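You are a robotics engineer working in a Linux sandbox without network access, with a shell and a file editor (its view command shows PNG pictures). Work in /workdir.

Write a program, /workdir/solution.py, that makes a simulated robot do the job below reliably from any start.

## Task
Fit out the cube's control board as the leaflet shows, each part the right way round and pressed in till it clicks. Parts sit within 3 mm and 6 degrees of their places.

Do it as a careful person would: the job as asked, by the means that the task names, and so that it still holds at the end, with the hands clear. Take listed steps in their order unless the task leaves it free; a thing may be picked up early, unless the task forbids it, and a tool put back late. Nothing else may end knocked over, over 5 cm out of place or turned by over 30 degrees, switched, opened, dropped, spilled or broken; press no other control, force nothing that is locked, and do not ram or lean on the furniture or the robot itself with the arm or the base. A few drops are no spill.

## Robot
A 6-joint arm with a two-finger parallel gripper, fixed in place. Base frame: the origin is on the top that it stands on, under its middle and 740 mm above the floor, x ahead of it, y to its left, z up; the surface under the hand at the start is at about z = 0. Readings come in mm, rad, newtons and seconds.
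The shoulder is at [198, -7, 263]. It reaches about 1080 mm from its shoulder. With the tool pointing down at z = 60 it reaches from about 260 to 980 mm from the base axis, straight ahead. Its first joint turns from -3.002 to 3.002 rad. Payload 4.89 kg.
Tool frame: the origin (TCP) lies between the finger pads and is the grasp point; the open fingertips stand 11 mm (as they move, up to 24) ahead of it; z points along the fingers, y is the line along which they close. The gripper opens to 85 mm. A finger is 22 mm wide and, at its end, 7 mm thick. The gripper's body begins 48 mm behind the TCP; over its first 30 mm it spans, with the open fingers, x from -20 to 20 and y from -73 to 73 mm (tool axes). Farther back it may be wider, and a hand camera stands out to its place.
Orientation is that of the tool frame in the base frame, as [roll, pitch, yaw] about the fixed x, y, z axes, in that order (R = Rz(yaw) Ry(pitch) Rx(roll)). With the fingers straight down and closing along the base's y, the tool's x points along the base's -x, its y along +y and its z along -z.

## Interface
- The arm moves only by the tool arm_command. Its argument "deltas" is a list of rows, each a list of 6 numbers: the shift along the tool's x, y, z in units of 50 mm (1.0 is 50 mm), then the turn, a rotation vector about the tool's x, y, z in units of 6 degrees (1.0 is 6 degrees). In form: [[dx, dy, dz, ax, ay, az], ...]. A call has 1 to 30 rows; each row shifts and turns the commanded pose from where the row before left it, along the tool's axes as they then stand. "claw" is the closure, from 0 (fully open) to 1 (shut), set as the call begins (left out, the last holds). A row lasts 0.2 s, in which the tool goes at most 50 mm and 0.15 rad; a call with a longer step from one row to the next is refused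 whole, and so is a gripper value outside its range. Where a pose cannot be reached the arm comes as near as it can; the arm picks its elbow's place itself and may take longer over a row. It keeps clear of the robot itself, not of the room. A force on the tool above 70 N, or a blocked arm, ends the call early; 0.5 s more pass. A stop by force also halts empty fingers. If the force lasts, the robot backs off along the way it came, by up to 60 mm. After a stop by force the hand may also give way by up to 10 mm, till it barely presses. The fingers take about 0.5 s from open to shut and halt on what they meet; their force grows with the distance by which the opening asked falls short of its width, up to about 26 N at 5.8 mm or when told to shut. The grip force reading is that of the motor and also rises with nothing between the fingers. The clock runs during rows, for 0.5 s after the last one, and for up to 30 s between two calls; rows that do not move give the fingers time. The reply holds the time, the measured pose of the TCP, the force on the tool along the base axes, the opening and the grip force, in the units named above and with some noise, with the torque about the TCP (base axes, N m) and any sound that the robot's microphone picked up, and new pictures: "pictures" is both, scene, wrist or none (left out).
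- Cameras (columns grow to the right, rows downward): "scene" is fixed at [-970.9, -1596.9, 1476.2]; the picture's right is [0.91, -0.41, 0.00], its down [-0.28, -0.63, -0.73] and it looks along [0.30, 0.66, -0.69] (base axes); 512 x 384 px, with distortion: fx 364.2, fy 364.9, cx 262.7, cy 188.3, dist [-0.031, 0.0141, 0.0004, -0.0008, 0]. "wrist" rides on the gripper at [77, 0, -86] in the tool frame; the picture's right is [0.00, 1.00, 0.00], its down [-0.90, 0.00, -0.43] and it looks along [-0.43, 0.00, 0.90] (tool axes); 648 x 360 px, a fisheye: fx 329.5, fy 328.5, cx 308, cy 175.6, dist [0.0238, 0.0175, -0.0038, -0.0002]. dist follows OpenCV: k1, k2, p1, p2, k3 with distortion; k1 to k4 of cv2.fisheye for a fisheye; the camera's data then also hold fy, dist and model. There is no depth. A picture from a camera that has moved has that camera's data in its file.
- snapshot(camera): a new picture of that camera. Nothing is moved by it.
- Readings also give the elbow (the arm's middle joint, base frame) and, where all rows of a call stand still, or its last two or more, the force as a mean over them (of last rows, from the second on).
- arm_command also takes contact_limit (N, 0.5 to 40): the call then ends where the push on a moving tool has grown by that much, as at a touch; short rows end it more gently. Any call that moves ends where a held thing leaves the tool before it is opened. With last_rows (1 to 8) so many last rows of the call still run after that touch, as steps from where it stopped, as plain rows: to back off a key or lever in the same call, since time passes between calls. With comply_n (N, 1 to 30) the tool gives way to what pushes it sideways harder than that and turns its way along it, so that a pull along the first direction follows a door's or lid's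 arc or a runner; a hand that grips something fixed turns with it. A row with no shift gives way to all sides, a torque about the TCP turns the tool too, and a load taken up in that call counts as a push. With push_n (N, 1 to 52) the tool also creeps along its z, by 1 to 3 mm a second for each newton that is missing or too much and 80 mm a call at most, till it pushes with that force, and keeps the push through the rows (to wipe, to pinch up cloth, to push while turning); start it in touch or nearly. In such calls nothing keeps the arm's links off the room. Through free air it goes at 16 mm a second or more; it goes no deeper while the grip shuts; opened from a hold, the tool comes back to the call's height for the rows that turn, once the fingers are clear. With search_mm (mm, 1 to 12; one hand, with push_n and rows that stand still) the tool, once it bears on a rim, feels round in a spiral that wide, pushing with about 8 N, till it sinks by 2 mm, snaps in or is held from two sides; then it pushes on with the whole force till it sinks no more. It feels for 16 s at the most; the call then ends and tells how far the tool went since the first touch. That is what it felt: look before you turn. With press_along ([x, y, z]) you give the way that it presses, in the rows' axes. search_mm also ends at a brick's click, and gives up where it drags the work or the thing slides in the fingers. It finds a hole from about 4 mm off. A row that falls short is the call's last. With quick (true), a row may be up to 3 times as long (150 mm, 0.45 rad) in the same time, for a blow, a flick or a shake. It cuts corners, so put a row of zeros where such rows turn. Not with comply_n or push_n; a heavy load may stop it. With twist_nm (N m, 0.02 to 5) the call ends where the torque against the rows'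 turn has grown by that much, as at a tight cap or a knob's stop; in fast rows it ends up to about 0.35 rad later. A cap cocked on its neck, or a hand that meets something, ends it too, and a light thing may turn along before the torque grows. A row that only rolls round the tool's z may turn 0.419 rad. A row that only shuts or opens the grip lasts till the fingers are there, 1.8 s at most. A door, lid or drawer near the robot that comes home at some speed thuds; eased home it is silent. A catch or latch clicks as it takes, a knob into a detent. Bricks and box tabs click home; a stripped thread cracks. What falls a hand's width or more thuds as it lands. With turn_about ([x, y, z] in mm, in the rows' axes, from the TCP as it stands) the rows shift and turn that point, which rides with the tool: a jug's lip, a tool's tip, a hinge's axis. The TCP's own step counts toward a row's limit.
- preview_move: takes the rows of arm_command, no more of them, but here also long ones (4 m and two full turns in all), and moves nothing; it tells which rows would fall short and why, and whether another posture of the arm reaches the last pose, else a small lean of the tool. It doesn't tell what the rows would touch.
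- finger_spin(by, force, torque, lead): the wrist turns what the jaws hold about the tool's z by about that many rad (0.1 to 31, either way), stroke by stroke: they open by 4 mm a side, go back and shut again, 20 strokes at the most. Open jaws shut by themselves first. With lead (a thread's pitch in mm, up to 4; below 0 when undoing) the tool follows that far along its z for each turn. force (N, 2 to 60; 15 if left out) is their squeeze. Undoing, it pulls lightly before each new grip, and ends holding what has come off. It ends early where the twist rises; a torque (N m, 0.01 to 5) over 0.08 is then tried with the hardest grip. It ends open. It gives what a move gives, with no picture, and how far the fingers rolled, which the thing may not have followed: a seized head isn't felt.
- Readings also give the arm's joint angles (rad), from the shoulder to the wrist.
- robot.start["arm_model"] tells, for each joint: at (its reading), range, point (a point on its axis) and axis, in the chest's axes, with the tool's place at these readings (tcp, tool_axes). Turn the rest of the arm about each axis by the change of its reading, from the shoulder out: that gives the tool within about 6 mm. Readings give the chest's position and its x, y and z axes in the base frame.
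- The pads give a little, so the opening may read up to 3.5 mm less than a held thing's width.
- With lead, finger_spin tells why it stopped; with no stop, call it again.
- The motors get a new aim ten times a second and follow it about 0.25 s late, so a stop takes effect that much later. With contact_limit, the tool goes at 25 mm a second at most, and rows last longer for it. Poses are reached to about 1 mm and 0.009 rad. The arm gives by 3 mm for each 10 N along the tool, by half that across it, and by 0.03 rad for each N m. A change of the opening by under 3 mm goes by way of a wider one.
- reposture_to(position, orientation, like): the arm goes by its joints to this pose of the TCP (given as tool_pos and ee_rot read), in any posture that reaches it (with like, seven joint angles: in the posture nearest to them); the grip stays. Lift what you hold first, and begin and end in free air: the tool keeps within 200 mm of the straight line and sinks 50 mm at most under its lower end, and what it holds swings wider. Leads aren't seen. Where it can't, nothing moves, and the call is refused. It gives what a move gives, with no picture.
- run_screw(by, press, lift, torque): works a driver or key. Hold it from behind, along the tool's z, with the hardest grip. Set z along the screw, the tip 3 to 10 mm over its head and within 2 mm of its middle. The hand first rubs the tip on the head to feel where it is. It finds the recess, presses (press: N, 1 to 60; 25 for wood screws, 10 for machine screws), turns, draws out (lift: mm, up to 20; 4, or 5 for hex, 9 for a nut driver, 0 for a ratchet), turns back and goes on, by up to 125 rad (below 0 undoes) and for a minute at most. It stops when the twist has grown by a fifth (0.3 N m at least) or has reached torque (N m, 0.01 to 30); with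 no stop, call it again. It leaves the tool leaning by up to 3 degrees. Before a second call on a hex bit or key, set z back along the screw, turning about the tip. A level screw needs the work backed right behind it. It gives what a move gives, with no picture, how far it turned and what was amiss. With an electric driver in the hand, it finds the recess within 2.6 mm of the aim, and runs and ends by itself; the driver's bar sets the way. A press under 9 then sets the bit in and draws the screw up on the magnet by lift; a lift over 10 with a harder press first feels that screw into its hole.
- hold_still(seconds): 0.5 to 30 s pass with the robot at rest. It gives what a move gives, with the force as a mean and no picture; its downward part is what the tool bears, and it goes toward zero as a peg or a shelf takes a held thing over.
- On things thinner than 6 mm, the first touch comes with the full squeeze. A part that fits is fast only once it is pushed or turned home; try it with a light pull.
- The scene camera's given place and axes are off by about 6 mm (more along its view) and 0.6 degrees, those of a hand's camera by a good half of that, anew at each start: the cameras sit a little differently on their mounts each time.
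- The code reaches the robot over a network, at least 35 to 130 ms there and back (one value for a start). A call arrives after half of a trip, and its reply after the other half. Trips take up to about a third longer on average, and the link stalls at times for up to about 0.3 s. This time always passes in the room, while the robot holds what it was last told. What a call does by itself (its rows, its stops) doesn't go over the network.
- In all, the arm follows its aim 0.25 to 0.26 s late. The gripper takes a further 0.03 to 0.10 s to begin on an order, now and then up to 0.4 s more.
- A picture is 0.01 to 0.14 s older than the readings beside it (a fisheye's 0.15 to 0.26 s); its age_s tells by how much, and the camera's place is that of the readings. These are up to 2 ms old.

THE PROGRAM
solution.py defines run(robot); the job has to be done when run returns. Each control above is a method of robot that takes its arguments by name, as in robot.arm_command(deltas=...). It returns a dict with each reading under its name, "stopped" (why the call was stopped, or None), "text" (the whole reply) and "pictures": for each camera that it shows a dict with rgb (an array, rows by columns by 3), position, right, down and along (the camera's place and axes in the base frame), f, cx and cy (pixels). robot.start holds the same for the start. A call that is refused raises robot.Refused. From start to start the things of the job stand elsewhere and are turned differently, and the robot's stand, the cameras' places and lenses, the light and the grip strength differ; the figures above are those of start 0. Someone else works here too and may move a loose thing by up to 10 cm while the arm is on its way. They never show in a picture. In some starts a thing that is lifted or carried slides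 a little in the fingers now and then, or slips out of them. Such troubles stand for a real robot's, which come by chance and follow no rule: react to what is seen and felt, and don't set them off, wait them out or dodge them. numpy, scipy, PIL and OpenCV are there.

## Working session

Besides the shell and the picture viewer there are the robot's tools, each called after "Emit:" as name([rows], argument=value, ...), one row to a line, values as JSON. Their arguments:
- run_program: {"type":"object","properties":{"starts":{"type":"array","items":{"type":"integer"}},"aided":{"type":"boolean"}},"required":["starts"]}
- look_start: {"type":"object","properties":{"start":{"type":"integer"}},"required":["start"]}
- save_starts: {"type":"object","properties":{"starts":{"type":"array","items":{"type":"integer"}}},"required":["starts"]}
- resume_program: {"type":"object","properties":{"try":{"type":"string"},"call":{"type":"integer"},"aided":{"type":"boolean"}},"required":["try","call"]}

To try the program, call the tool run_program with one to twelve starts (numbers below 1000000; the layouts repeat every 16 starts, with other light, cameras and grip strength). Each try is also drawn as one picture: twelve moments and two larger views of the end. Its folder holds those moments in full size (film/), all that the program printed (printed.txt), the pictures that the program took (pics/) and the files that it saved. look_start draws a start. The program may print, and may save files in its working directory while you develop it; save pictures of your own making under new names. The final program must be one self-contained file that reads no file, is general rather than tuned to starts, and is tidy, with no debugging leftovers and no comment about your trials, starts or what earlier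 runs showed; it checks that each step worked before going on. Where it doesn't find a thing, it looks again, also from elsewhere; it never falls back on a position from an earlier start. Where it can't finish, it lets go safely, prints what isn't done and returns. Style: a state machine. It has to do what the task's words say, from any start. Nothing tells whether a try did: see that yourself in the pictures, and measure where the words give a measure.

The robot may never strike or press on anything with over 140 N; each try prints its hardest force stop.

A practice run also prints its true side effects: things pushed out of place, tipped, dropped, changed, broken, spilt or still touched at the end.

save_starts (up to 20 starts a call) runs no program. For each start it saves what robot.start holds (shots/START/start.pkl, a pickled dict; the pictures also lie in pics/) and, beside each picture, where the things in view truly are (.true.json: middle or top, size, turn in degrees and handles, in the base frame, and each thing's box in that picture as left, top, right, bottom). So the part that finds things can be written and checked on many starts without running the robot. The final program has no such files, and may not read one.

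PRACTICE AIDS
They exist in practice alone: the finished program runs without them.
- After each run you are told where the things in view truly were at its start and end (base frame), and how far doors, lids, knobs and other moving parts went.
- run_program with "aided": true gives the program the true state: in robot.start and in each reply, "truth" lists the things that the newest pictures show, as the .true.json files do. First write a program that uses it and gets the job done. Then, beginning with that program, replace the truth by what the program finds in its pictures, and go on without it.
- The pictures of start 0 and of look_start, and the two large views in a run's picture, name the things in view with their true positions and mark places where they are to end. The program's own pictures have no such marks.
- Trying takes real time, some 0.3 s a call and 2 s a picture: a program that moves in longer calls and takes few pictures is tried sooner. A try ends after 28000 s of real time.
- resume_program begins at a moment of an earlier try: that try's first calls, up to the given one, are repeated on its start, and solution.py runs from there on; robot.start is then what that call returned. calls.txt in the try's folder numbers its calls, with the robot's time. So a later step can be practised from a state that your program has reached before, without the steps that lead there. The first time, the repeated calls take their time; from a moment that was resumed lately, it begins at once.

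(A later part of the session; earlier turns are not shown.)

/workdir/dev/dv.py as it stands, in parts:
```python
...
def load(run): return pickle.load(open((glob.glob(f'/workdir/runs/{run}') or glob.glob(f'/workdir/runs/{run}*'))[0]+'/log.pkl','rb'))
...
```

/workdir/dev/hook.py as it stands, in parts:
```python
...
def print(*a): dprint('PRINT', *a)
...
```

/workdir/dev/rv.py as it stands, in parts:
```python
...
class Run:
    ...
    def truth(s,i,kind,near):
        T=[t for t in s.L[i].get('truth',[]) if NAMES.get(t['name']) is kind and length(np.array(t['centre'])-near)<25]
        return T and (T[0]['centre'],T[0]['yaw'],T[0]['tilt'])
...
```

```bash
cd /workdir && cat src/60_room.py src/70_grasps.py
```

```text
# ------------------------------------------------------------------------------- keeping clear

CLEAR_HEIGHT, ABOVE_LEAFLET = 52., 290.
TIGHT, ROOMY = 7., 24.  # the least and the wanted room between the arm and itself, the leaflet or the wall
FLIPS = (1, -1)
Access = namedtuple('Access', 'cost tool flip opening way')  # way: shifts of the tool, from free air down to none
NO_ACCESS = Access(np.inf, None, None, None, None)


def hand_directions(leans, step):
    """Tool orientations all round the vertical, upright and leaning to all sides."""
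    tilts = [np.eye(4)] + [turned('z', side) @ turned('x', lean) @ turned('z', -side) for lean in leans for side in range(0, 360, 45)]
    return np.array([tilt @ turned('z', yaw) @ POINTING_DOWN for tilt in tilts for yaw in range(0, 360, step)])


class Room:
    """The free space in a scene, and the ways through it for an arm that now has these joint angles."""

    def __init__(self, scene, joints, without=None, tight=TIGHT):
        self.scene, self.joints, self.tight = scene, joints, tight
        self.floor, self.off_wall = (ABOVE_LEAFLET, 50) if scene.leaflet is None else (CLEAR_HEIGHT, 10)
        self.things = [thing for thing in scene.things(without) if thing[0] not in (BOARD, LEAFLET)]
        if scene.board is not None:
            self.things += [(Shape(*BOARD.solids[:2]), scene.board, 0)]
            self.things += [(place.kind.socket, scene.socket_pose(place), 0) for place in PLACES]
        self.middles = np.reshape([apply(pose, shape.middle) for shape, pose, _ in self.things], (-1, 3))
        self.radii = np.array([shape.radius + doubt for shape, _, doubt in self.things])

    def arm_gaps(self, joints, hand):
        """For each posture, the least room to the robot itself, the table, the leaflet and the wall."""
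        centres, hand = link_centres(joints), apply_each(tool_pose(joints), hand)
        points, radii = np.hstack([centres, hand]), np.r_[LINK_RADII, np.zeros(hand.shape[1])]
        gaps = TABLE_SIZE[1] / 2 - self.off_wall - apply(inverse(self.scene.table), points)[..., 1]
        if self.scene.leaflet is not None:
            gaps = np.minimum(gaps, LEAFLET.gaps(apply(inverse(self.scene.leaflet), points)) - 3)
        return np.min([self_gaps(joints, hand), (gaps - radii).min(1), (centres[..., 2] - LINK_RADII).min(1) - 25], 0)

    def things_gap(self, points, radii, reach=5.):
        """The least room between balls and the things on the table, as far as it is less than reach."""
        low = points[:, 2] - radii < CLEAR_HEIGHT
        points, radii, least = points[low], radii[low], reach
        near = cdist(self.middles, points) < self.radii[:, None] + radii + reach
        for index in np.flatnonzero(near.any(1)):
            (shape, pose, doubt), these = self.things[index], near[index]
            least = min(least, (shape.gaps(apply(inverse(pose), points[these])) - radii[these]).min() - doubt)
        return least

    def pose_costs(self, tools, flip, opening, slack=0.):
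        """How awkward each tool pose is for the arm; infinite where it can't be taken."""
        joints, costs = joints_for(tools, flip), np.full(tools.shape[:-2], np.inf)
        usable = within_range(joints)
        if usable.any():
            joints = joints[usable]
            gaps = slack + np.concatenate([self.arm_gaps(joints[i:i + 200], hand_outline(opening)) for i in range(0, len(joints), 200)])
            spare = np.minimum(joints - JOINT_LOW, JOINT_HIGH - joints).min(1)
            costs[usable] = (np.where(gaps < self.tight, np.inf, (np.maximum(ROOMY - gaps, 0) / 6) ** 2) + np.maximum(1 - spare / .08, 0)
                             + (lean_of(tools[usable]) / 42) ** 2 + .3 * (flip < 0) + (flip * self.joints[4] < 0))
        return costs

    def access(self, tool, flip, width, plays, level, load=None, straight=3.):
        """How the hand gets to a pose by a thing of this width that rests on this level, opened by one of plays."""
        points, radii = hand_balls(width)
        points = apply(tool, points)
        if (points[:, 2] - radii).min() < -.3:
            return NO_ACCESS
        free = abs(points[:, 2] - level - 1) > 1.4
        shut_gap, options = self.things_gap(points[free], radii[free]), []
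        for play in plays if shut_gap > 1 else ():
            points, radii = hand_balls(min(width + play, 85))
            points = apply(tool, points)
            free = abs(points[:, 2] - level - 1) > 1.4
            gap = min(shut_gap, self.things_gap(points[free], radii[free]))
            if gap > 1:
                options.append(((1.6 / gap) ** 2 + .6 * (plays[0] / play - 1), min(width + play, 85)))
            if gap == shut_gap:
                break
        if not options:
            return NO_ACCESS
        cost, opening = min(options)
        points, radii = hand_balls(opening)
        if load is not None:
            points, radii = np.vstack([points, load]), np.r_[radii, np.zeros(len(load))]
        rise, first = max(CLEAR_HEIGHT - level, 12) * UP, straight * UP
        aside = unit((.2 * unit(tool[:3, 3]) - tool[:3, 2]) * (1, 1, 0))
        for out in (0, 45, 100):
            way = [rise + out * aside, first + out * aside, first, 0 * UP] if out else [rise, first, 0 * UP]
            tools = np.array([shifted(*shift) @ tool for a, b in zip(way, way[1:]) for shift in np.linspace(a, b, 4)])
            awkward = self.pose_costs(tools, flip, opening).max()
            if awkward < np.inf and (not out or min(self.things_gap(apply(pose, points), radii) for pose in tools[1:-4]) > .8):
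                return Access(cost + awkward + out / 50, tool, flip, opening, way)
        return NO_ACCESS

    def stretch(self, start, end, hand):
        """The tool poses of a direct move between two postures, or None if it isn't free."""
        count = int(max(length(np.subtract(*tool_pose([start, end])[:, :3, 3])) / 40, abs(end - start).sum() / .14)) + 2
        postures = np.linspace(start, end, count)
        options = [postures]
        if start[4] * end[4] > 0:
            tools = tool_pose(postures)
            tools[:, :3, 3] = np.linspace(tools[0, :3, 3], tools[-1, :3, 3], count)
            level = joints_for(tools, np.sign(start[4]))
            if within_range(level[1:-1]).all() and abs(np.diff(level, axis=0)).max() < .25:
                options.insert(0, level)
        elif not np.allclose(np.delete(start, 4), np.delete(end, 4)):
            return None
        for postures in options:
            tools, gaps = tool_pose(postures), self.arm_gaps(postures, hand)
            heights = apply_each(tools, hand)[..., 2].min(1)
            if gaps.min() > min(ROOMY, gaps[0], gaps[-1]) - 1 and heights.min() > min(self.floor, heights[0], heights[-1]) - 4:
                return list(tools)

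    def stopovers(self, start, goal):
        """Postures to go by: above both ends, nearer to the open table, and those where the wrist can bend over."""
        hub = (SHOULDER + 480 * unit((apply(self.scene.table, (0, -100, 0)) - SHOULDER) * (1, 1, 0))) * (1, 1, 0)
        for joints in (start, goal):
            tool, flip = tool_pose(joints), np.sign(joints[4])
            for share, rise in ((0, 20), (0, 70), (0, 150), (0, 290), (.3, 15), (.4, 110), (1, 50), (1, 260)):
                pose = shifted(*share * (hub - tool[:3, 3]) * (1, 1, 0) + rise * UP) @ tool
                yield joints_for(pose, flip)
                yield np.r_[joints_for(shifted(*pose[:3, 3]) @ POINTING_DOWN, flip)[:5], joints[5]]
            for swing in (0, -.4, .4):
                base = joints_for(shifted(*hub) @ POINTING_DOWN, 1)[0] + swing
                yield np.array([base, 0, 1.9, 1.9 - np.pi / 2, .5 * flip, (start[5] + goal[5]) / 2])

    def elbow_room(self, points):
        """How far points on the table are from the things, the leaflet, the robot's stand and the table's edge."""
        scene = self.scene
        edge = (TABLE_SIZE / 2 - abs(apply(inverse(scene.table), points)[..., :2])).min(-1)
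        tall = np.minimum(STAND.gaps(points + 70 * UP), LEAFLET.gaps(apply(inverse(scene.leaflet), points)))
        return np.min([edge / 2, tall / 2] + [shape.gaps(apply(inverse(pose), points)) for shape, pose, _ in self.things], 0)

    def clutter_between(self, places):
        """For each two places, how much of the straight way between them doesn't lead over bare table."""
        cells = square(self.scene.table[:3, 3], 750, 10, 5)
        cluttered, ways = self.elbow_room(cells) < 22, np.linspace(places[:, None], places, 40)
        column, row, _ = np.moveaxis(np.clip((ways - cells[0, 0]) / 10 + .5, 0, len(cells) - 1).astype(int), -1, 0)
        return cluttered[row, column].mean(0) * length(places[:, None] - places)

    def bypasses(self, joints):
        """Postures like this one over the bare table round it."""
        tool = tool_pose(joints)
        tools = np.array([shifted(*far * turned('z', side)[:3, 0]) @ tool for far in (70, 130, 230) for side in range(0, 360, 30)])
        return joints_for(tools[self.elbow_room(tools[:, :3, 3] * (1, 1, 0)) > 25], np.sign(joints[4]))

    def route(self, goal, hand, laden=False, detours=0):
        """The tool poses of the shortest free way to a posture, or None.

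        A load is kept over bare table where that can be. Detours are further postures round both ends to go by.
        """
        nearby = np.random.default_rng(0).normal((self.joints, goal), (.15, .15, .15, .3, .3, .3), (detours, 2, 6)).reshape(-1, 6)
        stops = [*self.stopovers(self.joints, goal), *(self.bypasses(goal) if laden else ()), *nearby]
        stops = np.array([joints for joints in stops if within_range(joints)] + [goal])
        stops = stops[(self.arm_gaps(stops, hand) > ROOMY - 6) & (apply_each(tool_pose(stops), hand)[..., 2].min(1) > self.floor - 3)]
        nodes = np.vstack([self.joints, goal, stops])
        places, ways = tool_pose(nodes)[:, :3, 3], {}
        efforts = cdist(nodes, nodes, 'cityblock') + cdist(places, places) / 300 + .1 + (self.clutter_between(places) / 30 if laden else 0)
        queue = [(0, 0, 0, 0)]
        while queue and 1 not in ways:
            _, spent, node, before = heapq.heappop(queue)
            tools = None if node in ways else self.stretch(nodes[before], nodes[node], hand)
            if tools:
                ways[node] = ways[before] + tools[1:] if node else []
                for other in set(range(len(nodes))) - set(ways):
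                    total = spent + efforts[node, other]
                    heapq.heappush(queue, (total + min(efforts[other] + efforts[1]), total, other, node))
        return ways.get(1)

    def route_to_best(self, tools, costs, hand):
        """The way to the cheapest of these tool poses that can be reached, or None."""
        costs = np.where(apply_each(tools, hand)[..., 2].min(1) < self.floor, np.inf, costs)
        tools, costs = tools[costs < np.inf], costs[costs < np.inf]
        joints = np.vstack([joints_for(tools, flip) for flip in FLIPS])
        costs = np.concatenate([costs + self.pose_costs(tools, flip, 85, -8) for flip in FLIPS])
        costs += np.nan_to_num(abs(joints - self.joints).sum(1)) / 8
        for index in np.argsort(costs)[:6]:
            route = self.route(joints[index], hand) if costs[index] < np.inf else None
            if route:
                return route

    def close_views(self, point, radius, distance, earlier=()):
        """Tool poses that show what is round a point from a slant, with costs; best from other sides than earlier."""
        sight = turned('y', -30)[:3, 2]
        tools = np.vstack([shifted(*point) @ hand_directions((20, 40, 60), 20) @ shifted(*-CAMERA[:3, 3] - far * distance * sight)
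                           for far in (1, 1.25, 1.6)])
        lines = (tools @ CAMERA)[:, :3, 3] - point
        ways = lines / length(lines)[:, None]
        costs = 4 * (length(lines) / distance - 1) + ((np.degrees(np.arcsin(ways[:, 2])) - 56) / 20) ** 2
        for picture in earlier:
            costs += 3 * np.exp(-(length(ways - unit(picture.eye - point)) / .5) ** 2)
        shares = np.linspace(.1, .9, 12)
        passed = point + lines[:, None] * shares[:, None]
        hidden = np.minimum(STAND.gaps(passed), LEAFLET.gaps(apply(inverse(self.scene.leaflet), passed))) / (radius * (1 - shares) + 3)
        return tools, np.where((hidden.min(1) < .1) | (ways[:, 2] < .45), np.inf, costs + 8 * np.maximum(1 - hidden.min(1), 0))


# ------------------------------------------------------------------------------ choosing grasps

Grasp = namedtuple('Grasp', 'cost tool width height')  # tool: in the part's frame; height: of the pads over its rest
Plan = namedtuple('Plan', 'cost grasp pick drop')
NO_PLAN = Plan(np.inf, None, None, None)
PICK_PLAYS, DROP_PLAYS = (14, 8, 5), (7, 4)
PAD_HALF_WIDTH = 11.


@functools.lru_cache(maxsize=None)
def grasps_for(kind, up):
    """The grasps of a part that has this direction of its own upward: a list for each direction of the hand."""
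    up, low, high = unit(np.array(up)), kind.shape.low[0], kind.shape.high[0]
    centre, groups = (low + high) / 2, []
    rest = (kind.shape.corners @ up).min()
    top = (kind.shape.corners[0] @ up).max() - rest
    heights, offsets = np.meshgrid(np.arange(2.5, top - 2, 2) if top > 7.5 else [0.], np.arange(-24, 24.1), indexing='ij')
    for axis, side, lean in itertools.product((0, 1), (1, -1), range(-60, 61, 5)):
        closing = side * np.eye(3)[axis]
        if abs(closing @ up) > (.1 if kind.body.round and abs(up[2]) < .5 else .75):
            continue
        half = (high - low) / 2 * (UP if kind.body.round else 1 - abs(closing))
        face = surface_points(Solid(None, False, -half, half), 1.)
        normal = unit(up - closing * (closing @ up))
        across = np.cross(normal, closing)
        axes = np.c_[across, closing, -normal] @ turned('y', lean)[:3, :3]
        width = round(high[axis] - low[axis], 1)
        dip = PAD_HALF_WIDTH * abs(axes[:, 0] @ up) + (width / 2 + 11) * abs(closing @ up)
        tips = ((rest + heights + dip - centre @ up) / (normal @ up))[..., None] * normal + offsets[..., None] * across
        on_pad = (face - tips[..., None, :]) @ axes
        inside = np.minimum(PAD_HALF_WIDTH - abs(on_pad[..., 0]), -on_pad[..., 2])
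        bite, shares = inside.max(-1), (inside > 0) / np.maximum((inside > 0).sum(-1, keepdims=True), 1)
        middle = shares @ face
        spread = shares @ np.square(face).sum(1) - np.square(middle).sum(-1)
        costs = 9 / np.maximum(bite, .1) ** 2 + 6 / (spread + .1) + (length((middle + centre)[..., :2]) / (2 + length(half[:2]) / 4)) ** 2
        costs += np.where(bite > (3.4 if kind.stiff else 2.4), .5 / (1 + heights) + (offsets / 30) ** 2, np.inf)
        group = []
        for i, best in enumerate(costs.argmin(1)):
            for j in best + np.array((0, -2, 2, -4, 4) if top <= 7.5 else (0, -3, 3, -7, 7)):
                if 0 <= j < costs.shape[1] and costs[i, j] < 6:
                    tool = shifted(*centre + tips[i, j] - fingertip(width) * axes[:, 2])
                    tool[:3, :3] = axes
                    group.append(Grasp(costs[i, j], tool, width, heights[i, j]))
        if group:
            groups.append(sorted(group, key=lambda grasp: grasp.cost))
    return groups


def grasps_at(kind, pose):
    return grasps_for(kind, tuple(pose[2, :3].round(2)))


class Site:
    """The poses that a part may have at one spot, each with its cost, and how the hand gets at them."""

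    def __init__(self, room, kind, poses, plays, extras=0., straight=4.):
        self.room, self.kind, self.poses, self.plays, self.straight = room, kind, np.array(poses), plays, straight
        self.extras = extras + np.zeros(len(poses))
        self.estimates, self.accesses = {}, {}

    def estimate(self, groups, flip):
        """Roughly the least cost for each pose and each direction of the hand."""
        if (id(groups), flip) not in self.estimates:
            tools = self.poses[:, None] @ np.array([group[0].tool for group in groups])
            width = min(group[0].width for group in groups)
            self.estimates[id(groups), flip] = self.room.pose_costs(tools, flip, width, 8) + self.extras[:, None]
        return self.estimates[id(groups), flip]

    def access(self, grasp, flip, estimates=None):
        if (id(grasp), flip) not in self.accesses:
            best, load = NO_ACCESS, apply(inverse(grasp.tool), self.kind.points)
            if estimates is None:
                estimates = self.room.pose_costs(self.poses @ grasp.tool, flip, grasp.width) + self.extras
            for index in np.argsort(estimates):
                if estimates[index] + .2 < best.cost:
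                    pose = self.poses[index]
                    level = apply(pose, self.kind.shape.corners)[..., 2].min()
                    access = self.room.access(pose @ grasp.tool, flip, grasp.width, self.plays, level, load, self.straight)
                    best = min(best, access._replace(cost=access.cost + self.extras[index]), key=lambda option: option.cost)
            self.accesses[id(grasp), flip] = best
        return self.accesses[id(grasp), flip]


def lying_site(room, kind, pose):
    turns = kind.turns if kind.body.round and abs(pose[2, 2]) > .99 else kind.turns[:1]
    return Site(room, kind, [pose @ turn for turn in turns[:3]], PICK_PLAYS)


def socket_site(room, place):
    """The part pushed home in its socket or, where the fingers have no room for that, most of the way."""
    kind, seated = place.kind, room.scene.seated_pose(place)
    shorts, extras = ((3,), (0,)) if kind.stiff else ((0, 3), (0, 1.5))
    poses = [shifted(z=short) @ seated @ turn for short in shorts for turn in kind.turns]
    return Site(room, kind, poses, DROP_PLAYS, np.repeat(extras, len(kind.turns)), kind.travel + 2)


def best_transfer(source, target, limit=np.inf):
    """The cheapest plan to take a part from one site to another in one grasp."""
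    groups, best, options = grasps_at(source.kind, source.poses[0]), NO_PLAN, []
    for flip in FLIPS if groups else ():
        here, there = source.estimate(groups, flip), target.estimate(groups, flip)
        options += [(here[:, i].min() + there[:, i].min() + grasp.cost, grasp, flip, here[:, i], there[:, i])
                    for i in np.flatnonzero(here.min(0) + there.min(0) < limit) for grasp in groups[i]]
    for estimate, grasp, flip, here, there in sorted(options, key=lambda option: option[0]):
        if estimate + .4 > min(best.cost, limit):
            break
        known, its = (source, here) if len(source.accesses) > len(target.accesses) else (target, there)
        if estimate - its.min() + known.access(grasp, flip, its).cost < min(best.cost, limit):
            pick, drop = source.access(grasp, flip, here), target.access(grasp, flip, there)
            best = min(best, Plan(grasp.cost + pick.cost + drop.cost, grasp, pick, drop), key=lambda plan: plan.cost)
    return best


def free_spots(room, near, count):
    """Points of the bare table where a part can be set down and taken up again with ease."""
    points = square(room.scene.table[:3, 3], 720, 20, 8).reshape(-1, 3)
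    costs = (55 / np.maximum(room.elbow_room(points), 1)) ** 2 + length(points - near) / 600
    costs += ((length(points[:, :2] - SHOULDER[:2]) - 540) / 200) ** 2
    spots = []
    for _ in range(count):
        spots.append(points[costs.argmin()] * (1, 1, 0))
        costs[length(points - spots[-1]) < 110] = np.inf
    return spots


def lifting_cost(room, kind, pose):
    site = lying_site(room, kind, pose)
    return best_transfer(site, site).cost


def laid_out(spots, rests):
    return [flat_pose(*spot[:2], yaw) @ rest for spot in spots for rest in rests for yaw in range(0, 360, 30)]


def plan_transfer(room, part, place):
    """A plan for the part, and whether it ends in the socket or only where a better grasp can be had."""
    def is_same(rest):
        return any((rest @ turn)[2, :3] @ part.pose[2, :3] > .98 for turn in kind.turns)

    def is_better(rest):
        return rest[2, 2] > part.pose[2, 2] + .3

    if part.wedged:
        return plan_levering(room, part), False
    kind = part.kind
    source, socket = lying_site(room, kind, part.pose), socket_site(room, place)
    direct = best_transfer(source, socket)
    if direct.cost < 4.5 or lifting_cost(room, kind, part.pose) == np.inf:
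        return direct, True
    rests = [rest for rest in kind.rests if not (kind.top_heavy and abs(rest[2, 2]) > .9)]
    rests += [kind.resting(turned('x', 10) @ rest) for rest in rests if .2 < rest[2, 2] < .35]  # from there it settles
    spots, best, least = free_spots(room, (part.middle + socket.poses[0, :3, 3]) / 2, 3), None, direct.cost - 2
    righted = Site(room, kind, laid_out(spots[:1], [rest for rest in rests if is_better(rest)]), PICK_PLAYS)
    for rest in sorted(rests, key=lambda rest: -rest[2, 2] - .25 * is_same(rest)):
        for pose in laid_out(spots, [rest]):
            stage = lying_site(room, kind, pose)
            onward = min(best_transfer(stage, socket, least - 1).cost, 60 - 10 * rest[2, 2] if is_better(rest) else np.inf)
            if min(onward, least) > 80 and len(righted.poses):
                onward = 80 + best_transfer(stage, righted, least - 81).cost
            plan = best_transfer(source, stage, least - onward) if onward < least else NO_PLAN
            if plan.cost + onward < least:
                best, least = plan, plan.cost + onward
        if least < (16 if is_better(rest) else np.inf):
            break
    return (best, False) if best else (direct, True)


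def plan_set_down(room, kind, grasp):
    """The access to a free spot where the held part can be laid down as nearly as possible the way it is held."""
    held = tool_pose(room.joints) @ inverse(grasp.tool)
    rests = [rest @ turn for rest in kind.rests for turn in kind.turns[:2]]
    poses = laid_out(free_spots(room, held[:3, 3], 3), rests)
    extras = np.array([3. * (kind.top_heavy and abs(pose[2, 2]) > .9) + 1 - pose[2, 2] for pose in poses])
    site = Site(room, kind, poses + [shifted(z=4) @ pose for pose in poses], DROP_PLAYS, np.r_[extras, extras + 3])
    return site.access(grasp, np.sign(room.joints[4]))


def pointing_at(room, point):
    """Poses of the shut hand whose lowest spot is at a point, as (cost, tool, flip), the cheapest first."""
    tools = hand_directions((15, 30, 45, 60), 30)
    corners = apply_each(tools, np.array([(x, y, fingertip(0)) for x in (-PAD_HALF_WIDTH, PAD_HALF_WIDTH) for y in (-7.5, 7.5)]))
    lowest = corners[..., 2:] < corners[..., 2:].min(1, keepdims=True) + .01
    tools[:, :3, 3] = point - (corners * lowest).sum(1) / lowest.sum(1)
    options = []
    for flip in FLIPS:
        travel = np.nan_to_num(abs(joints_for(tools, flip) - room.joints).sum(1)) / 8
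        options += zip(room.pose_costs(tools, flip, 0) + travel, tools, [flip] * len(tools))
    return sorted((option for option in options if option[0] < np.inf), key=lambda option: option[0])


def plan_press(room, place):
    """The access for the shut fingertips to the crown of a part in its socket."""
    kind, seated, best = place.kind, room.scene.seated_pose(place), NO_ACCESS
    crown = apply(seated, kind.crown)
    taller = [solid for solid in kind.shape.solids if solid.high[2] > kind.crown[2] + .5]
    for cost, tool, flip in pointing_at(room, crown):
        if cost < best.cost and not (taller and Shape(*taller).gaps(apply(inverse(seated) @ tool, hand_balls(0)[0])).min() < 1.5):
            access = room.access(tool, flip, 0, (.1,), crown[2])
            best = min(best, access._replace(cost=max(access.cost, cost)), key=lambda option: option.cost)
    return best


def plan_levering(room, part):
    """A plan that tips a part over its foot, along the holder's pockets and as far as there is room; best toward the holder's middle."""
    foot, holder = apply(part.pose, 3 * UP), room.scene.holder
    inward, angles = -np.sign(apply(inverse(holder), foot)[0]) * holder[:3, 1], np.radians(np.arange(-85, 86, 10))
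    poses = np.array([twisted(foot + 4 * abs(angle) * UP, angle * inward) @ shifted(*-foot) @ part.pose for angle in angles])
    tipped = Site(room, part.kind, poses, DROP_PLAYS, 25 * abs(poses[:, 2, 2] - .1) + 4 * (angles < 0))
    return best_transfer(lying_site(room, part.kind, part.pose), tipped)


def possible_nudges(room, part, random):
    """Random accesses for the shut fingertips beside a part, each with a direction and how far it can push that way."""
    def free_travel(points, radii, way, least, most):
        return next((far for far in range(0, most, 2) if room.things_gap(points + (far + 2) * way, radii) < least), most)

    points, (hand, radii) = apply(part.pose, part.kind.points), hand_balls(0)
    level, top = points[:, 2].min(), points[:, 2].max()
    core, no_room = part.middle + (points - part.middle) * (.6, .6, 1) + 2 * UP, np.zeros(len(points))  # its corners swerve
    least = min(room.things_gap(core, no_room), 1) - 1
    ways = [(way, free_travel(core, no_room, way, least, 60)) for way in (turned('z', side)[:3, 0] for side in range(0, 360, 10))]
    ways, hands = [(way, far) for way, far in ways for _ in range(far // 4)], pointing_at(room, part.middle)  # long ways more often
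    for _ in range(15000 if ways and hands else 0):
        (way, far), (_, tool, flip) = ways[random.integers(len(ways))], hands[int(len(hands) * random.random() ** 2)]
        aside, height = random.normal(0, part.kind.shape.radius / 3), random.uniform(level + 1.5, max(top - 2, level + 1.5))
        tool = shifted(*aside * np.cross(way, UP) + (height - part.middle[2]) * UP) @ tool
        balls = apply(tool, hand)
        back, low = 0, balls[balls[:, 2] < top + 3]
        while (gap := min(part.gap(low).min(), part.gap(low + 5 * UP).min())) < 1.5:
            back, low = back + 2 - gap, low - (2 - gap) * way
        if back > 4 and (far := free_travel(balls - (back + 2) * way, radii, way, 1, far + 4) - 4) > 3:
            access, end = (room.access(shifted(*ahead * way) @ tool, flip, 0, (.1,), level) for ahead in (-back, far + 2 - back))
            if access.cost + end.cost < np.inf:
                yield access._replace(cost=access.cost + (aside / 4) ** 2 + (height - level) / 4), way, far


def plan_nudge(room, part, random):
    """The access for the shut fingertips beside a part, and the shift that pushes it to where it has more room."""
    nudges, options, tried = possible_nudges(room, part, random), [], []
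    for most_tried in (8, 16, 24):
        for access, way, most in itertools.islice(nudges, 40):
            for far in {min(most, far) for far in (16, 36, 60)}:
                middle = part.middle + far * way
                cramped = abs(length((middle - SHOULDER)[:2]) - 500) / 2 - 2 * min(room.elbow_room(middle + 5 * UP), 40) - far
                options.append((cramped + access.cost + random.normal(0, 3), access, (far + 2) * way))
        options.sort(key=lambda option: option[0])
        for _, access, push in options:
            if len(tried) < most_tried and all(length(push - other) > 5 for other in tried):
                tried.append(push)
                if lifting_cost(room, part.kind, shifted(*push) @ part.pose) < 8:
                    return access, push
    return options[0][1:] if options else (NO_ACCESS, None)
```

```bash
cd /workdir && python - <<'E'
import json,glob
T=json.load(open('dev/truth.json'))
print(type(T), list(T)[:20])
for t in T['3']: print(t)
for s in sorted(glob.glob('shots/*')):
    n=int(s.split('/')[1])
    if n%16==3:
        print(n)
        for f in glob.glob(s+'/pics/*.true.json'):
            d=json.load(open(f)); d=d if isinstance(d,list) else d.get('things',d)
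            print('  ',f.split('/')[-1],[(t['name'][:14],t.get('centre')) for t in d if any(w in t['name'] for w in ('knob','fuse','relay'))])
E
ls runs | grep -E "start(3|19|35|1011|1027|1043|2003|3011)$"; ls dev
```

```text
<class 'dict'> ['0', '1', '2', '3', '4', '5', '6', '7', '8', '9', '10', '11', '12', '13', '14', '15']
{'name': 'board', 'centre': [270.0, -250.0, 19.0], 'size': [304.0, 184.0, 38.0], 'yaw': 180.0, 'tilt': 0, 'foot_top_z': [0.0, 38.0]}
{'name': 'cpu', 'centre': [563.0, -466.0, 7.0], 'size': [32.0, 58.0, 14.0], 'yaw': 168.0, 'tilt': 0, 'foot_top_z': [0.0, 15.0]}
{'name': 'regulator', 'centre': [553.0, -273.0, 11.0], 'size': [28.0, 46.0, 22.0], 'yaw': 45.0, 'tilt': 0, 'foot_top_z': [0.0, 22.0]}
{'name': 'gyro', 'centre': [216.0, -94.0, 7.0], 'size': [26.0, 26.0, 14.0], 'yaw': 91.0, 'tilt': 0, 'foot_top_z': [0.0, 14.0]}
{'name': 'radio', 'centre': [667.0, -137.0, 7.0], 'size': [26.0, 40.0, 14.0], 'yaw': 61.0, 'tilt': 0, 'foot_top_z': [0.0, 15.0]}
{'name': 'display', 'centre': [685.0, -348.0, 8.0], 'size': [38.0, 38.0, 15.0], 'yaw': 139.0, 'tilt': 0, 'foot_top_z': [0.0, 15.0]}
{'name': 'driver', 'centre': [518.0, -390.0, 13.0], 'size': [28.0, 36.0, 25.0], 'yaw': -122.0, 'tilt': 0, 'foot_top_z': [0.0, 25.0]}
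{'name': 'driver', 'centre': [364.0, -72.0, 13.0], 'size': [28.0, 36.0, 25.0], 'yaw': -111.0, 'tilt': 0, 'foot_top_z': [0.0, 25.0]}
{'name': 'driver', 'centre': [508.0, -143.0, 13.0], 'size': [28.0, 36.0, 25.0], 'yaw': -172.0, 'tilt': 0, 'foot_top_z': [0.0, 25.0]}
{'name': 'fuse', 'centre': [248.0, -45.0, 2.0], 'size': [19.0, 5.0, 21.0], 'yaw': -24.0, 'tilt': 86, 'foot_top_z': [-1.0, 6.0]}
{'name': 'fuse', 'centre': [307.0, -88.0, 2.0], 'size': [19.0, 5.0, 21.0], 'yaw': -154.0, 'tilt': 86, 'foot_top_z': [-1.0, 6.0]}
{'name': 'green', 'centre': [328.0, -373.0, 12.0], 'size': [17.0, 14.0, 24.0], 'yaw': -104.0, 'tilt': 0, 'foot_top_z': [0.0, 24.0]}
{'name': 'green', 'centre': [176.0, -29.0, 7.0], 'size': [17.0, 14.0, 24.0], 'yaw': -141.0, 'tilt': 90, 'foot_top_z': [0.0, 14.0]}
{'name': 'green', 'centre': [21.0, -259.0, 22.0], 'size': [17.0, 14.0, 24.0], 'yaw': 114.0, 'tilt': 0, 'foot_top_z': [10.0, 34.0]}
{'name': 'orange', 'centre': [58.0, -388.0, 7.0], 'size': [12.0, 14.0, 24.0], 'yaw': 19.0, 'tilt': 90, 'foot_top_z': [0.0, 14.0]}
{'name': 'relay', 'centre': [201.0, -376.0, 13.0], 'size': [20.0, 16.0, 26.0], 'yaw': 107.0, 'tilt': 0, 'foot_top_z': [0.0, 26.0]}
{'name': 'fuse', 'centre': [-142.0, -190.0, 2.0], 'size': [19.0, 5.0, 21.0], 'yaw': 140.0, 'tilt': 86, 'foot_top_z': [-1.0, 6.0]}
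{'name': 'knob', 'centre': [-119.0, -288.0, 8.0], 'size': [18.0, 18.0, 16.0], 'yaw': 154.0, 'tilt': 0, 'foot_top_z': [0.0, 16.0]}
{'name': 'knob', 'centre': [-91.0, -358.0, 8.0], 'size': [18.0, 18.0, 16.0], 'yaw': 35.0, 'tilt': 0, 'foot_top_z': [0.0, 16.0]}
{'name': 'leaflet', 'centre': [253.0, -509.0, 133.0], 'size': [420.0, 193.0, 265.0], 'yaw': -179.0, 'tilt': 0, 'foot_top_z': [0.0, 265.0]}
1011
   000_wrist.true.json [('yellow fuse', [248.0, -45.0, 2.0]), ('yellow fuse', [307.0, -88.0, 2.0]), ('teal relay', [201.0, -376.0, 13.0])]
   000_scene.true.json [('yellow fuse', [248.0, -45.0, 2.0]), ('yellow fuse', [307.0, -88.0, 2.0]), ('teal relay', [201.0, -376.0, 13.0])]
1027
   000_wrist.true.json [('yellow fuse', [248.0, -45.0, 2.0]), ('yellow fuse', [307.0, -88.0, 2.0]), ('teal relay', [201.0, -376.0, 13.0])]
   000_scene.true.json [('yellow fuse', [248.0, -45.0, 2.0]), ('yellow fuse', [307.0, -88.0, 2.0]), ('teal relay', [201.0, -376.0, 13.0])]
1059
   000_wrist.true.json [('yellow fuse', [248.0, -45.0, 2.0]), ('yellow fuse', [307.0, -88.0, 2.0]), ('teal relay', [201.0, -376.0, 13.0])]
   000_scene.true.json [('yellow fuse', [248.0, -45.0, 2.0]), ('yellow fuse', [307.0, -88.0, 2.0]), ('teal relay', [201.0, -376.0, 13.0])]
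3
   000_wrist.true.json [('yellow fuse', [248.0, -45.0, 2.0]), ('yellow fuse', [307.0, -88.0, 2.0]), ('teal relay', [201.0, -376.0, 13.0])]
   000_scene.true.json [('yellow fuse', [248.0, -45.0, 2.0]), ('yellow fuse', [307.0, -88.0, 2.0]), ('teal relay', [201.0, -376.0, 13.0])]
007_start3
009_start3
016_start3
018_start3
027_start3
039_start3011
a.txt
b.txt
ba0.py
cal0.npy
cal1.npz
cal1.py
cam0.py
cols.pkl
cols.py
cols2.py
crop.py
d.seeds
dims1.py
dims2.py
dims3.py
dv.py
e1.py
e2.py
e3.py
e4.py
e5.py
e6.py
e7.py
ed.py
ev.sh
fing.py
fitcol.py
found0.pkl
found1.pkl
found10.pkl
found11.pkl
found12.pkl
found13.pkl
found14.pkl
found15.pkl
found2.pkl
found3.pkl
found4.pkl
found5.pkl
found6.pkl
found7.pkl
found8.pkl
found9.pkl
held.py
hook.py
ins.py
layouts.py
lib0.py
loc.sh
m.seeds
mont.py
o0.txt
o1.py
o1.txt
plan.sh
resume.py
rv.py
showlog.py
sol.py
src_ctx7
st.sh
sum.sh
t_a.py
t_b.py
t_cal.py
t_cal2.py
t_cast.py
t_col.py
t_col2.py
t_col3.py
t_crop.py
t_dbg.py
t_final.py
t_first.py
t_flip.py
t_fuse.py
t_held.py
t_held2.py
t_hold.py
t_leaf.py
t_loc.py
t_loc2.py
t_lost.py
t_map.py
t_moved.py
t_nud.py
t_nudge.py
t_odd.py
t_odd2.py
t_plan.py
t_q.py
t_reg.py
t_relay.py
t_rescue.py
t_route.py
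t_see.py
t_spot.py
t_spot2.py
t_strokes.py
t_survey.py
t_tab.py
t_tab2.py
t_truth.py
t_why.py
t_x.py
tab0.py
tab2.npy
tl.pkl
tops.py
truth.json
vis0.py
x_seat.py
```

```bash
cd /workdir && python - <<'E'
import json,glob,re,numpy as np
for r in ('007_start3','009_start3','016_start3','018_start3','027_start3','039_start3011'):
    out=[]
    for f in sorted(glob.glob(f'runs/{r}/pics/*wrist.json')):
        n=int(re.findall(r'\d+',f.split('/')[-1])[0]); d=json.load(open(f))
        if d['position'][0]<60: out.append((n,*np.round(d['position']).astype(int).tolist()))
    print(r,out[:40])
E
cat dev/hook.py dev/dv.py dev/rv.py dev/t_plan.py| cut -c1-200; tail -32 src/50_finding.py | head -5
```

```text
007_start3 []
009_start3 []
016_start3 [(7, 15, -425, 465), (16, -7, -366, 198)]
018_start3 []
027_start3 [(21, -6, -369, 199), (536, 11, -389, 195), (622, 42, -342, 185), (666, -53, -366, 187), (682, 55, -425, 177), (684, 57, -425, 177), (687, 56, -426, 176), (701, -10, -370, 244), (702, -10, -370, 244), (703, -10, -370, 244)]
039_start3011 [(11, -40, -489, 432), (23, -6, -365, 200), (669, 12, -391, 195), (720, 43, -347, 184), (778, 55, -426, 178), (782, 55, -426, 177), (790, 56, -426, 176), (797, 55, -426, 177), (817, -23, -325, 243), (818, -16, -328, 256), (819, -16, -328, 256), (820, -16, -328, 256)]


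# ---- dev hooks
import pickle, time, traceback
LOG = []
def dprint(*a):
    open('dev.txt', 'a').write(' '.join(map(str, a)) + '\n')
def pz(T): return np.r_[T[:3, 3], np.degrees(Rotation.from_matrix(T[:3, :3]).as_rotvec())].round(1).tolist()
class Spy:
    def __init__(s, r): s.r = r; s.start = r.start; s.Refused = r.Refused; s.keep(r.start, {})
    def keep(s, o, k):
        if 't' not in o: return o
        LOG.append(dict(o, args=k, pictures={c: {a: b for a, b in p.items() if a != 'rgb'} | {'png': cv2.imencode('.png', p['rgb'])[1]} for c, p in o['pictures'].items()}))
        dprint('   ', len(LOG) - 1, o['t'], len(k.get('deltas', [])), 'L%g' % k['contact_limit'] if 'contact_limit' in k else '', o['tool_pos'], o.get('mean force', o['ft_force']), 'w', o['grip_width'
        return o
    def __getattr__(s, n): return lambda **k: s.keep(getattr(s.r, n)(**k), k)
STATES = []
STRESS = []; STRESS_BOARDS = [(480, 300), (330, -394)]; DROPPED = set(); real_carry = Job.carry
def carry(self):
    if not STRESS or self.place in DROPPED: return real_carry(self)
    DROPPED.add(self.place); d = self.plan.drop; way = turned('z', self.random.uniform(0, 360))[:3, 0]; off = way * self.random.uniform(35, 75) + 4 * UP
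    self.approach(d._replace(tool=shifted(*off) @ d.tool), look=False)
    self.arm.shift(-way * 40, step=20, opening=self.arm.opening + 14); self.arm.shift(UP * 15); self.arm.move([], opening=0)
    raise Setback('STRESS drop')
Job.carry = carry
def spy_state(name):
    f = getattr(Job, name)
    @functools.wraps(f)
    def g(self):
        sc = self.scene
        if LOG[-1]['t'] > TMAX or time.process_time() > TMAX / 2: raise KeyboardInterrupt('time')
        dprint('==', name, self.place and (PLACES.index(self.place), self.place.kind.name), 'call', len(LOG) - 1, 'cpu', round(time.process_time()))
        STATES.append(dict(name=name, call=len(LOG) - 1, lens=self.arm.lens.copy(), table=sc.table, board=sc.board, holder=sc.holder, leaflet=sc.leaflet, held=self.held, joints=self.arm.joints,
                           loose=[(KINDS.index(p.kind), p.pose, p.doubt, p.quality, p.area) for p in sc.loose], filled=[PLACES.index(p) for p in sc.filled],
                           place=self.place and PLACES.index(self.place), part=self.part and (KINDS.index(self.part.kind), self.part.pose), pi=sc.loose.index(self.part) if self.part in sc.loose else N
        try: r = f(self)
        except Setback as e: dprint('SETBACK', name, e); raise
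        except Exception as e: dprint('SETBACK', name, 'BUG', repr(e)); dprint(traceback.format_exc()); raise
        if name == 'make_plan' and self.plan is NO_PLAN: dprint('plan NONE')
        elif name == 'make_plan':
            p = self.plan; dprint('plan', 'direct' if self.to_socket else 'STAGE', round(p.cost, 1), 'flip', p.pick.flip, 'lean', lean_of(p.pick.tool).round(), lean_of(p.drop.tool).round(), 'w', p.gra
        if name == 'take_stock': dprint('balance', self.arm.balance.round(2), 'lens', self.arm.lens.round(2), 'board', pz(sc.board), 'leaflet', pz(sc.leaflet), 'holder', sc.holder is not None and pz(s
        return r
    setattr(Job, name, g)
for n in 'orient survey calibrate take_stock choose search look make_plan pick lever lift carry insert release set_down nudge press recover inspect finish'.split(): spy_state(n)
def spy_fn(name, fmt):
    f = globals()[name]
    def g(*a, **k):
        r = f(*a, **k); dprint('  ', name, None if r is None else fmt(r, *a)); return r
    globals()[name] = g
spy_fn('locate_part', lambda r, sc, part, P: (r.middle.round(1).tolist(), round(yaw_of(r.pose), 1), 'tilt', round(180 - lean_of(r.pose)), 'q', round(float(r.quality), 2), len(P)))
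spy_fn('track_board', lambda r, sc, p, b, *a: pz(inverse(b) @ r))
spy_fn('slide_in_hand', lambda r, *a: r)
spy_fn('plan_nudge', lambda r, *a: r[1])
spy_fn('stands_in_socket', lambda r, *a: r)
ONLY = None; RESUME = None; TMAX = 2600; PATIENCE, LAST_PATIENCE = 12, 16; T0 = time.time(); real_print = print
def print(*a): dprint('PRINT', *a)
def run(robot):
    np.set_printoptions(legacy='1.25', suppress=True, linewidth=200)
    job = Job(Spy(robot))
    STRESS.extend(1 for t in robot.start.get('truth', []) if t['name'] == 'control board' and any(length(np.subtract(t['centre'][:2], b)) < 5 for b in STRESS_BOARDS))
    if STRESS: globals().update(TMAX=3000)
    if ONLY:
        for i, p in enumerate(PLACES):
            if i not in ONLY: job.setbacks[p] = 99
    if RESUME:
        t = pickle.loads(RESUME); sc = job.scene; sc.table, sc.board, sc.holder, sc.leaflet = [t[k] for k in ('table', 'board', 'holder', 'leaflet')]
        sc.loose = [Part(KINDS[k], *r) for k, *r in t['loose']]; sc.filled = {PLACES[i] for i in t['filled']}; job.arm.lens[:] = t['lens']; job.arm.clicks = len(sc.filled)
        globals().update(find_table=lambda data: sc.table, TMAX=TMAX + LOG[-1]['t']); job.setbacks['x'] = 0; job.orient(); job.arm.move([], look=True); job.unseen *= .1; job.orient = job.choose
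    try: job.run()
    except BaseException: real_print(traceback.format_exc()[-100:])
    real_print('open', [i for i, p in enumerate(PLACES) if p not in job.scene.filled], 'real', round(time.time() - T0), 'calls', len(LOG), 't', LOG[-1]['t'], 'cpu', round(time.process_time()))
    pickle.dump(LOG, open('log.pkl', 'wb')); pickle.dump(STATES, open('states.pkl', 'wb'))
import os,sys,pickle,glob,time,json
os.system('cat /workdir/src/*.py > /workdir/dev/sol.py')
sys.dont_write_bytecode=True
from sol import *
import sol
from mont import mont
np.set_printoptions(precision=2,suppress=True,linewidth=170)
def load(run): return pickle.load(open((glob.glob(f'/workdir/runs/{run}') or glob.glob(f'/workdir/runs/{run}*'))[0]+'/log.pkl','rb'))
def gam(im,g=.7): return (255*(np.clip(im,0,255)/255.)**g).astype(np.uint8)[...,::-1].copy()
def toolof(o):
    T=shifted(*o['tool_pos']); T[:3,:3]=Rotation.from_euler('xyz',o['ee_rot']).as_matrix(); return T
def pic(o,lens): return Picture(o['pictures']['wrist'],lens,np.ones(3,F32),toolof(o),np.delete(o['joint angles'],2),o['grip_width'])
def overlay(shape,pose,p,size=240,text=''):
    lab,_=p.render(shape,pose); im=gam(p.image*(.6+.4*p.valid[...,None]))
    im=cv2.resize(im,(size,size),interpolation=cv2.INTER_CUBIC)
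    q=object.__new__(Patch); q.__dict__.update(p.__dict__); q.size=size; q.focal=p.focal*size/p.size; q.slopes=((np.arange(size)-(size-1)/2)/q.focal).astype(F32); lab,_=q.render(shape,pose)
    e=(lab!=np.roll(lab,1,0))|(lab!=np.roll(lab,1,1)); im[e]=im[e]//2+np.array((127,0,127),np.uint8)
    cv2.putText(im,text,(2,12),0,.42,(0,0,0)); return im
def show(ims,cols,sc=1.): mont(ims,cols,'/workdir/pics/a.png',sc)
def fitdims(fn,P,patches,its=7,h=.2,prior=.02,name=''):
    """fn(**P)->(shape,[pose per patch])"""
    keys=list(P); x=np.array([P[k] for k in keys],float); x0=x.copy()
    for it in range(its):
        H=np.zeros((len(x),len(x))); g=np.zeros(len(x))
        for i,p in enumerate(patches):
            def ren(x):
                m,T=fn(**dict(zip(keys,x))); return m,p.render(m,T[i] if isinstance(T,list) else T)[0]
            m,lab=ren(x); N=3*len(m.solids)+1; fg=lab>=0; sig=p.softness
            w=(blur(fg.astype(F32),sig)<.03)*p.valid+F32(1e-5); bg=blur(p.image*w[...,None],1.3/p.step)/blur(w,1.3/p.step)[...,None]
            n=np.maximum(np.bincount(lab.ravel()+1,p.valid.ravel(),N),1)[:,None]
            mean=lambda a: np.stack([np.bincount(lab.ravel()+1,(a[...,k]*p.valid).ravel(),N) for k in range(3)],1)/n
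            col=mean(p.image).astype(F32); pred=lambda l: np.where((l>=0)[...,None],col[l+1],bg)
            for _ in range(3): col=np.clip(col+mean(p.image-blur(pred(lab),sig)),0,400).astype(F32)
            ex=(.6 if it<its//2 else .1)/p.step
            pr=blur(pred(lab),np.hypot(ex,sig)); r=blur(p.image,ex)-pr
            G=blur((np.gradient(pr,axis=0)**2+np.gradient(pr,axis=1)**2).sum(2),3*sig)/p.step**2
            w=np.sqrt(p.valid/(G+15**2)/(1+(r*r).sum(2)/(G*.5+200)))[...,None]*p.step
            J=np.array([(blur(pred(ren(x+h*e)[1])-pred(ren(x-h*e)[1]),np.hypot(ex,sig))*w/(2*h))[::2,::2].ravel() for e in np.eye(len(x))])
            H+=4*J@J.T; g+=4*J@(r*w)[::2,::2].ravel()
        x+=np.clip(1.2*np.linalg.solve(H+np.eye(len(x))*(prior+.3),g-prior*(x-x0)),-1,1)
    P=dict(zip(keys,x)); print(name,' '.join(f'{k}={v:.2f}' for k,v in P.items()),flush=True); return P
LENS0=np.array([0.53,-.85,1.76,-0.77,0.33,0.53,0,0,0,0])
NAMES={'black processor module':PROCESSOR,'green regulator module':REGULATOR,'purple gyro module':GYRO,'blue radio module':RADIO,'white display module':DISPLAY,'red driver module':DRIVER,'yellow fuse'
def truepose(t):
    k=NAMES[t['name']]; m=k.shape.middle.copy()
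    if k in (GREEN_BLOCK,ORANGE_BLOCK): m[1]=-1
    T=shifted(*t['centre'])@turned('z',t['yaw'])@turned('x',t['tilt'])@shifted(*-m)
    z=apply(T,k.shape.corners)[...,2].min()
    if abs(z)<1.2: T[2,3]-=z
    return k,T
from dv import *
class Run:
    def __init__(s,name):
        s.dir=(glob.glob(f'/workdir/runs/{name}') or glob.glob(f'/workdir/runs/{name}*'))[0]; s.L=pickle.load(open(s.dir+'/log.pkl','rb')); s.S=pickle.load(open(s.dir+'/states.pkl','rb')); s.lens=s.S[
        sc=Scene(); sc.table=s.S[-1]['table']; c=square(sc.table[:3,3],720,20,8).reshape(-1,3); s.cells=c[sc.on_table(c,20)&(STAND.gaps(c)>40)]
        i=next(i for i,o in enumerate(s.L) if i and 'wrist' in o['pictures']); s.balance[:]=colour_balance(s.pic(i),s.cells)
    def pic(s,i):
        o=s.L[i]; d=o['pictures']['wrist']; return Picture(dict(d,rgb=cv2.imdecode(d['png'],1)),s.lens,s.balance,toolof(o),np.delete(o['joint angles'],2),o['grip_width'])
    def state(s,call,name=None): return [t for t in s.S if t['call']<=call and name in(None,t['name'])][-1]
    def scene(s,t):
        if isinstance(t,int): t=s.state(t)
        sc=Scene(); sc.table,sc.board,sc.holder,sc.leaflet=[t[k] for k in('table','board','holder','leaflet')]
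        sc.loose=[Part(KINDS[k],*r) for k,*r in t['loose']]; sc.filled={PLACES[i] for i in t['filled']}
        part=sc.loose[t['pi']] if t['pi'] is not None else t['part'] and Part(KINDS[t['part'][0]],t['part'][1])
        return sc,part,None if t['place'] is None else PLACES[t['place']]
    def pics(s,*names):
        """(state, next state, call) for each picture taken in such states"""
        return [(a,b,i) for a,b in zip(s.S,s.S[1:]) if a['name'] in names for i in range(a['call']+1,b['call']+1) if 'wrist' in s.L[i]['pictures']]
    def truth(s,i,kind,near):
        T=[t for t in s.L[i].get('truth',[]) if NAMES.get(t['name']) is kind and length(np.array(t['centre'])-near)<25]
        return T and (T[0]['centre'],T[0]['yaw'],T[0]['tilt'])
def crop(p,shape,pose,size=160,text='',r=8,edges=True):
    q=Patch(p,apply(pose,shape.middle),shape.radius+r,(shape.radius+r)/size*2)
    return overlay(shape,pose if edges else shifted(0,0,-9999),q,size,text)
from t_spot import *
def true_scene(s):
    sc=Scene(); sc.table,sc.board,sc.leaflet,sc.holder,F=pickle.load(open(f'/workdir/dev/found{s}.pkl','rb'))
    tr={t['name']:flat_pose(*t['centre'][:2],t['yaw']) for t in TR[str(s)]}
    sc.board=tr['board']; sc.holder=tr.get('holder',flat_pose(*sc.holder[:2,3],yaw_of(sc.table)))
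    if 'leaflet' in tr: sc.leaflet=tr['leaflet']@shifted(0,-96.5)@LEAFLET_LEAN
    sc.loose=[Part(*truepose(t),.5) for t in TR[str(s)] if t['name'] in SN]
    for k,T in F:
        p=Part(KINDS[k],T,.5)
        if sc.missing(p.kind) and all(length(p.middle-o.middle)>18 for o in sc.loose): sc.loose.append(p)
    return sc
if __name__=='__main__':
  for s in map(int,sys.argv[1:]):
    sc=true_scene(s); q=joints_for(toolof(load(f'00[78]_start{s}')[0]),1); out=[]; T0=time.time()
    def go(room,tool,flip,hand,tag):
        global q
        g=joints_for(tool,flip); room.joints=q; r=room.route(g,hand); q=g
        return f' NOROUTE-{tag}' if r is None else (f' {tag}{len(r)}' if len(r)>70 else '')
    for place in PLACES:
        parts=[p for p in sc.loose if p.kind is place.kind]; txt=place.kind.name[:3]
        if not parts: out.append(txt+' none'); continue
        part=parts[0]
        for n in range(3):
            t0=time.time(); room=Room(sc,q,part); r=room.route_to_best(*room.close_views(part.middle,part.kind.shape.radius,175),hand_outline(85))
            if r is None: txt+=' NOVIEW'
            else:
                e=(r[-1]@CAMERA)[:3,3]; q=min((joints_for(r[-1],f) for f in FLIPS),key=lambda j:room.pose_costs(r[-1][None],np.sign(j[4]),85,-8)[0] if np.isfinite(j).all() else np.inf)
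                if length(e-part.middle)>180: txt+=f' v{length(e-part.middle):.0f}'
            room=Room(sc,q,part); plan,final=plan_transfer(room,part,place)
            if plan.cost==np.inf: txt+=f' NOPLAN {time.time()-t0:.0f}s'; break
            txt+=go(room,shifted(*plan.pick.way[0])@plan.pick.tool,plan.pick.flip,hand_outline(plan.pick.opening),'a')
            txt+=go(room,shifted(*plan.drop.way[0])@plan.drop.tool,plan.pick.flip,np.vstack([hand_outline(plan.grasp.width),apply(inverse(plan.grasp.tool),part.kind.points)]),'c')
            dt=time.time()-t0; end=plan.drop.tool@inverse(plan.grasp.tool)
            txt+=f' {"" if final else "S"}{plan.cost:.1f}'+('B' if plan.pick.flip<0 else '')+(f'({lean_of(plan.pick.tool):.0f}/{lean_of(plan.drop.tool):.0f})' if lean_of(plan.pick.tool)>1 else '')+('p
            if final: break
            part.pose=end
        sc.loose.remove(part); a=plan_press(Room(sc,q),place); sc.filled.add(place)
        if a.cost>2.5: txt+=f' press{a.cost:.1f}'
        out.append(txt)
    print(s,round(time.time()-T0),' | '.join(out),flush=True)

def spot_parts(scene, picture, lost=None):
    """Adds the parts that a picture shows where nothing was known to be. Anything strange may be the lost kind of part."""
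    def matches(kind, looks, count):
        width = kind.shape.radius / 2.2 / patch.step
```

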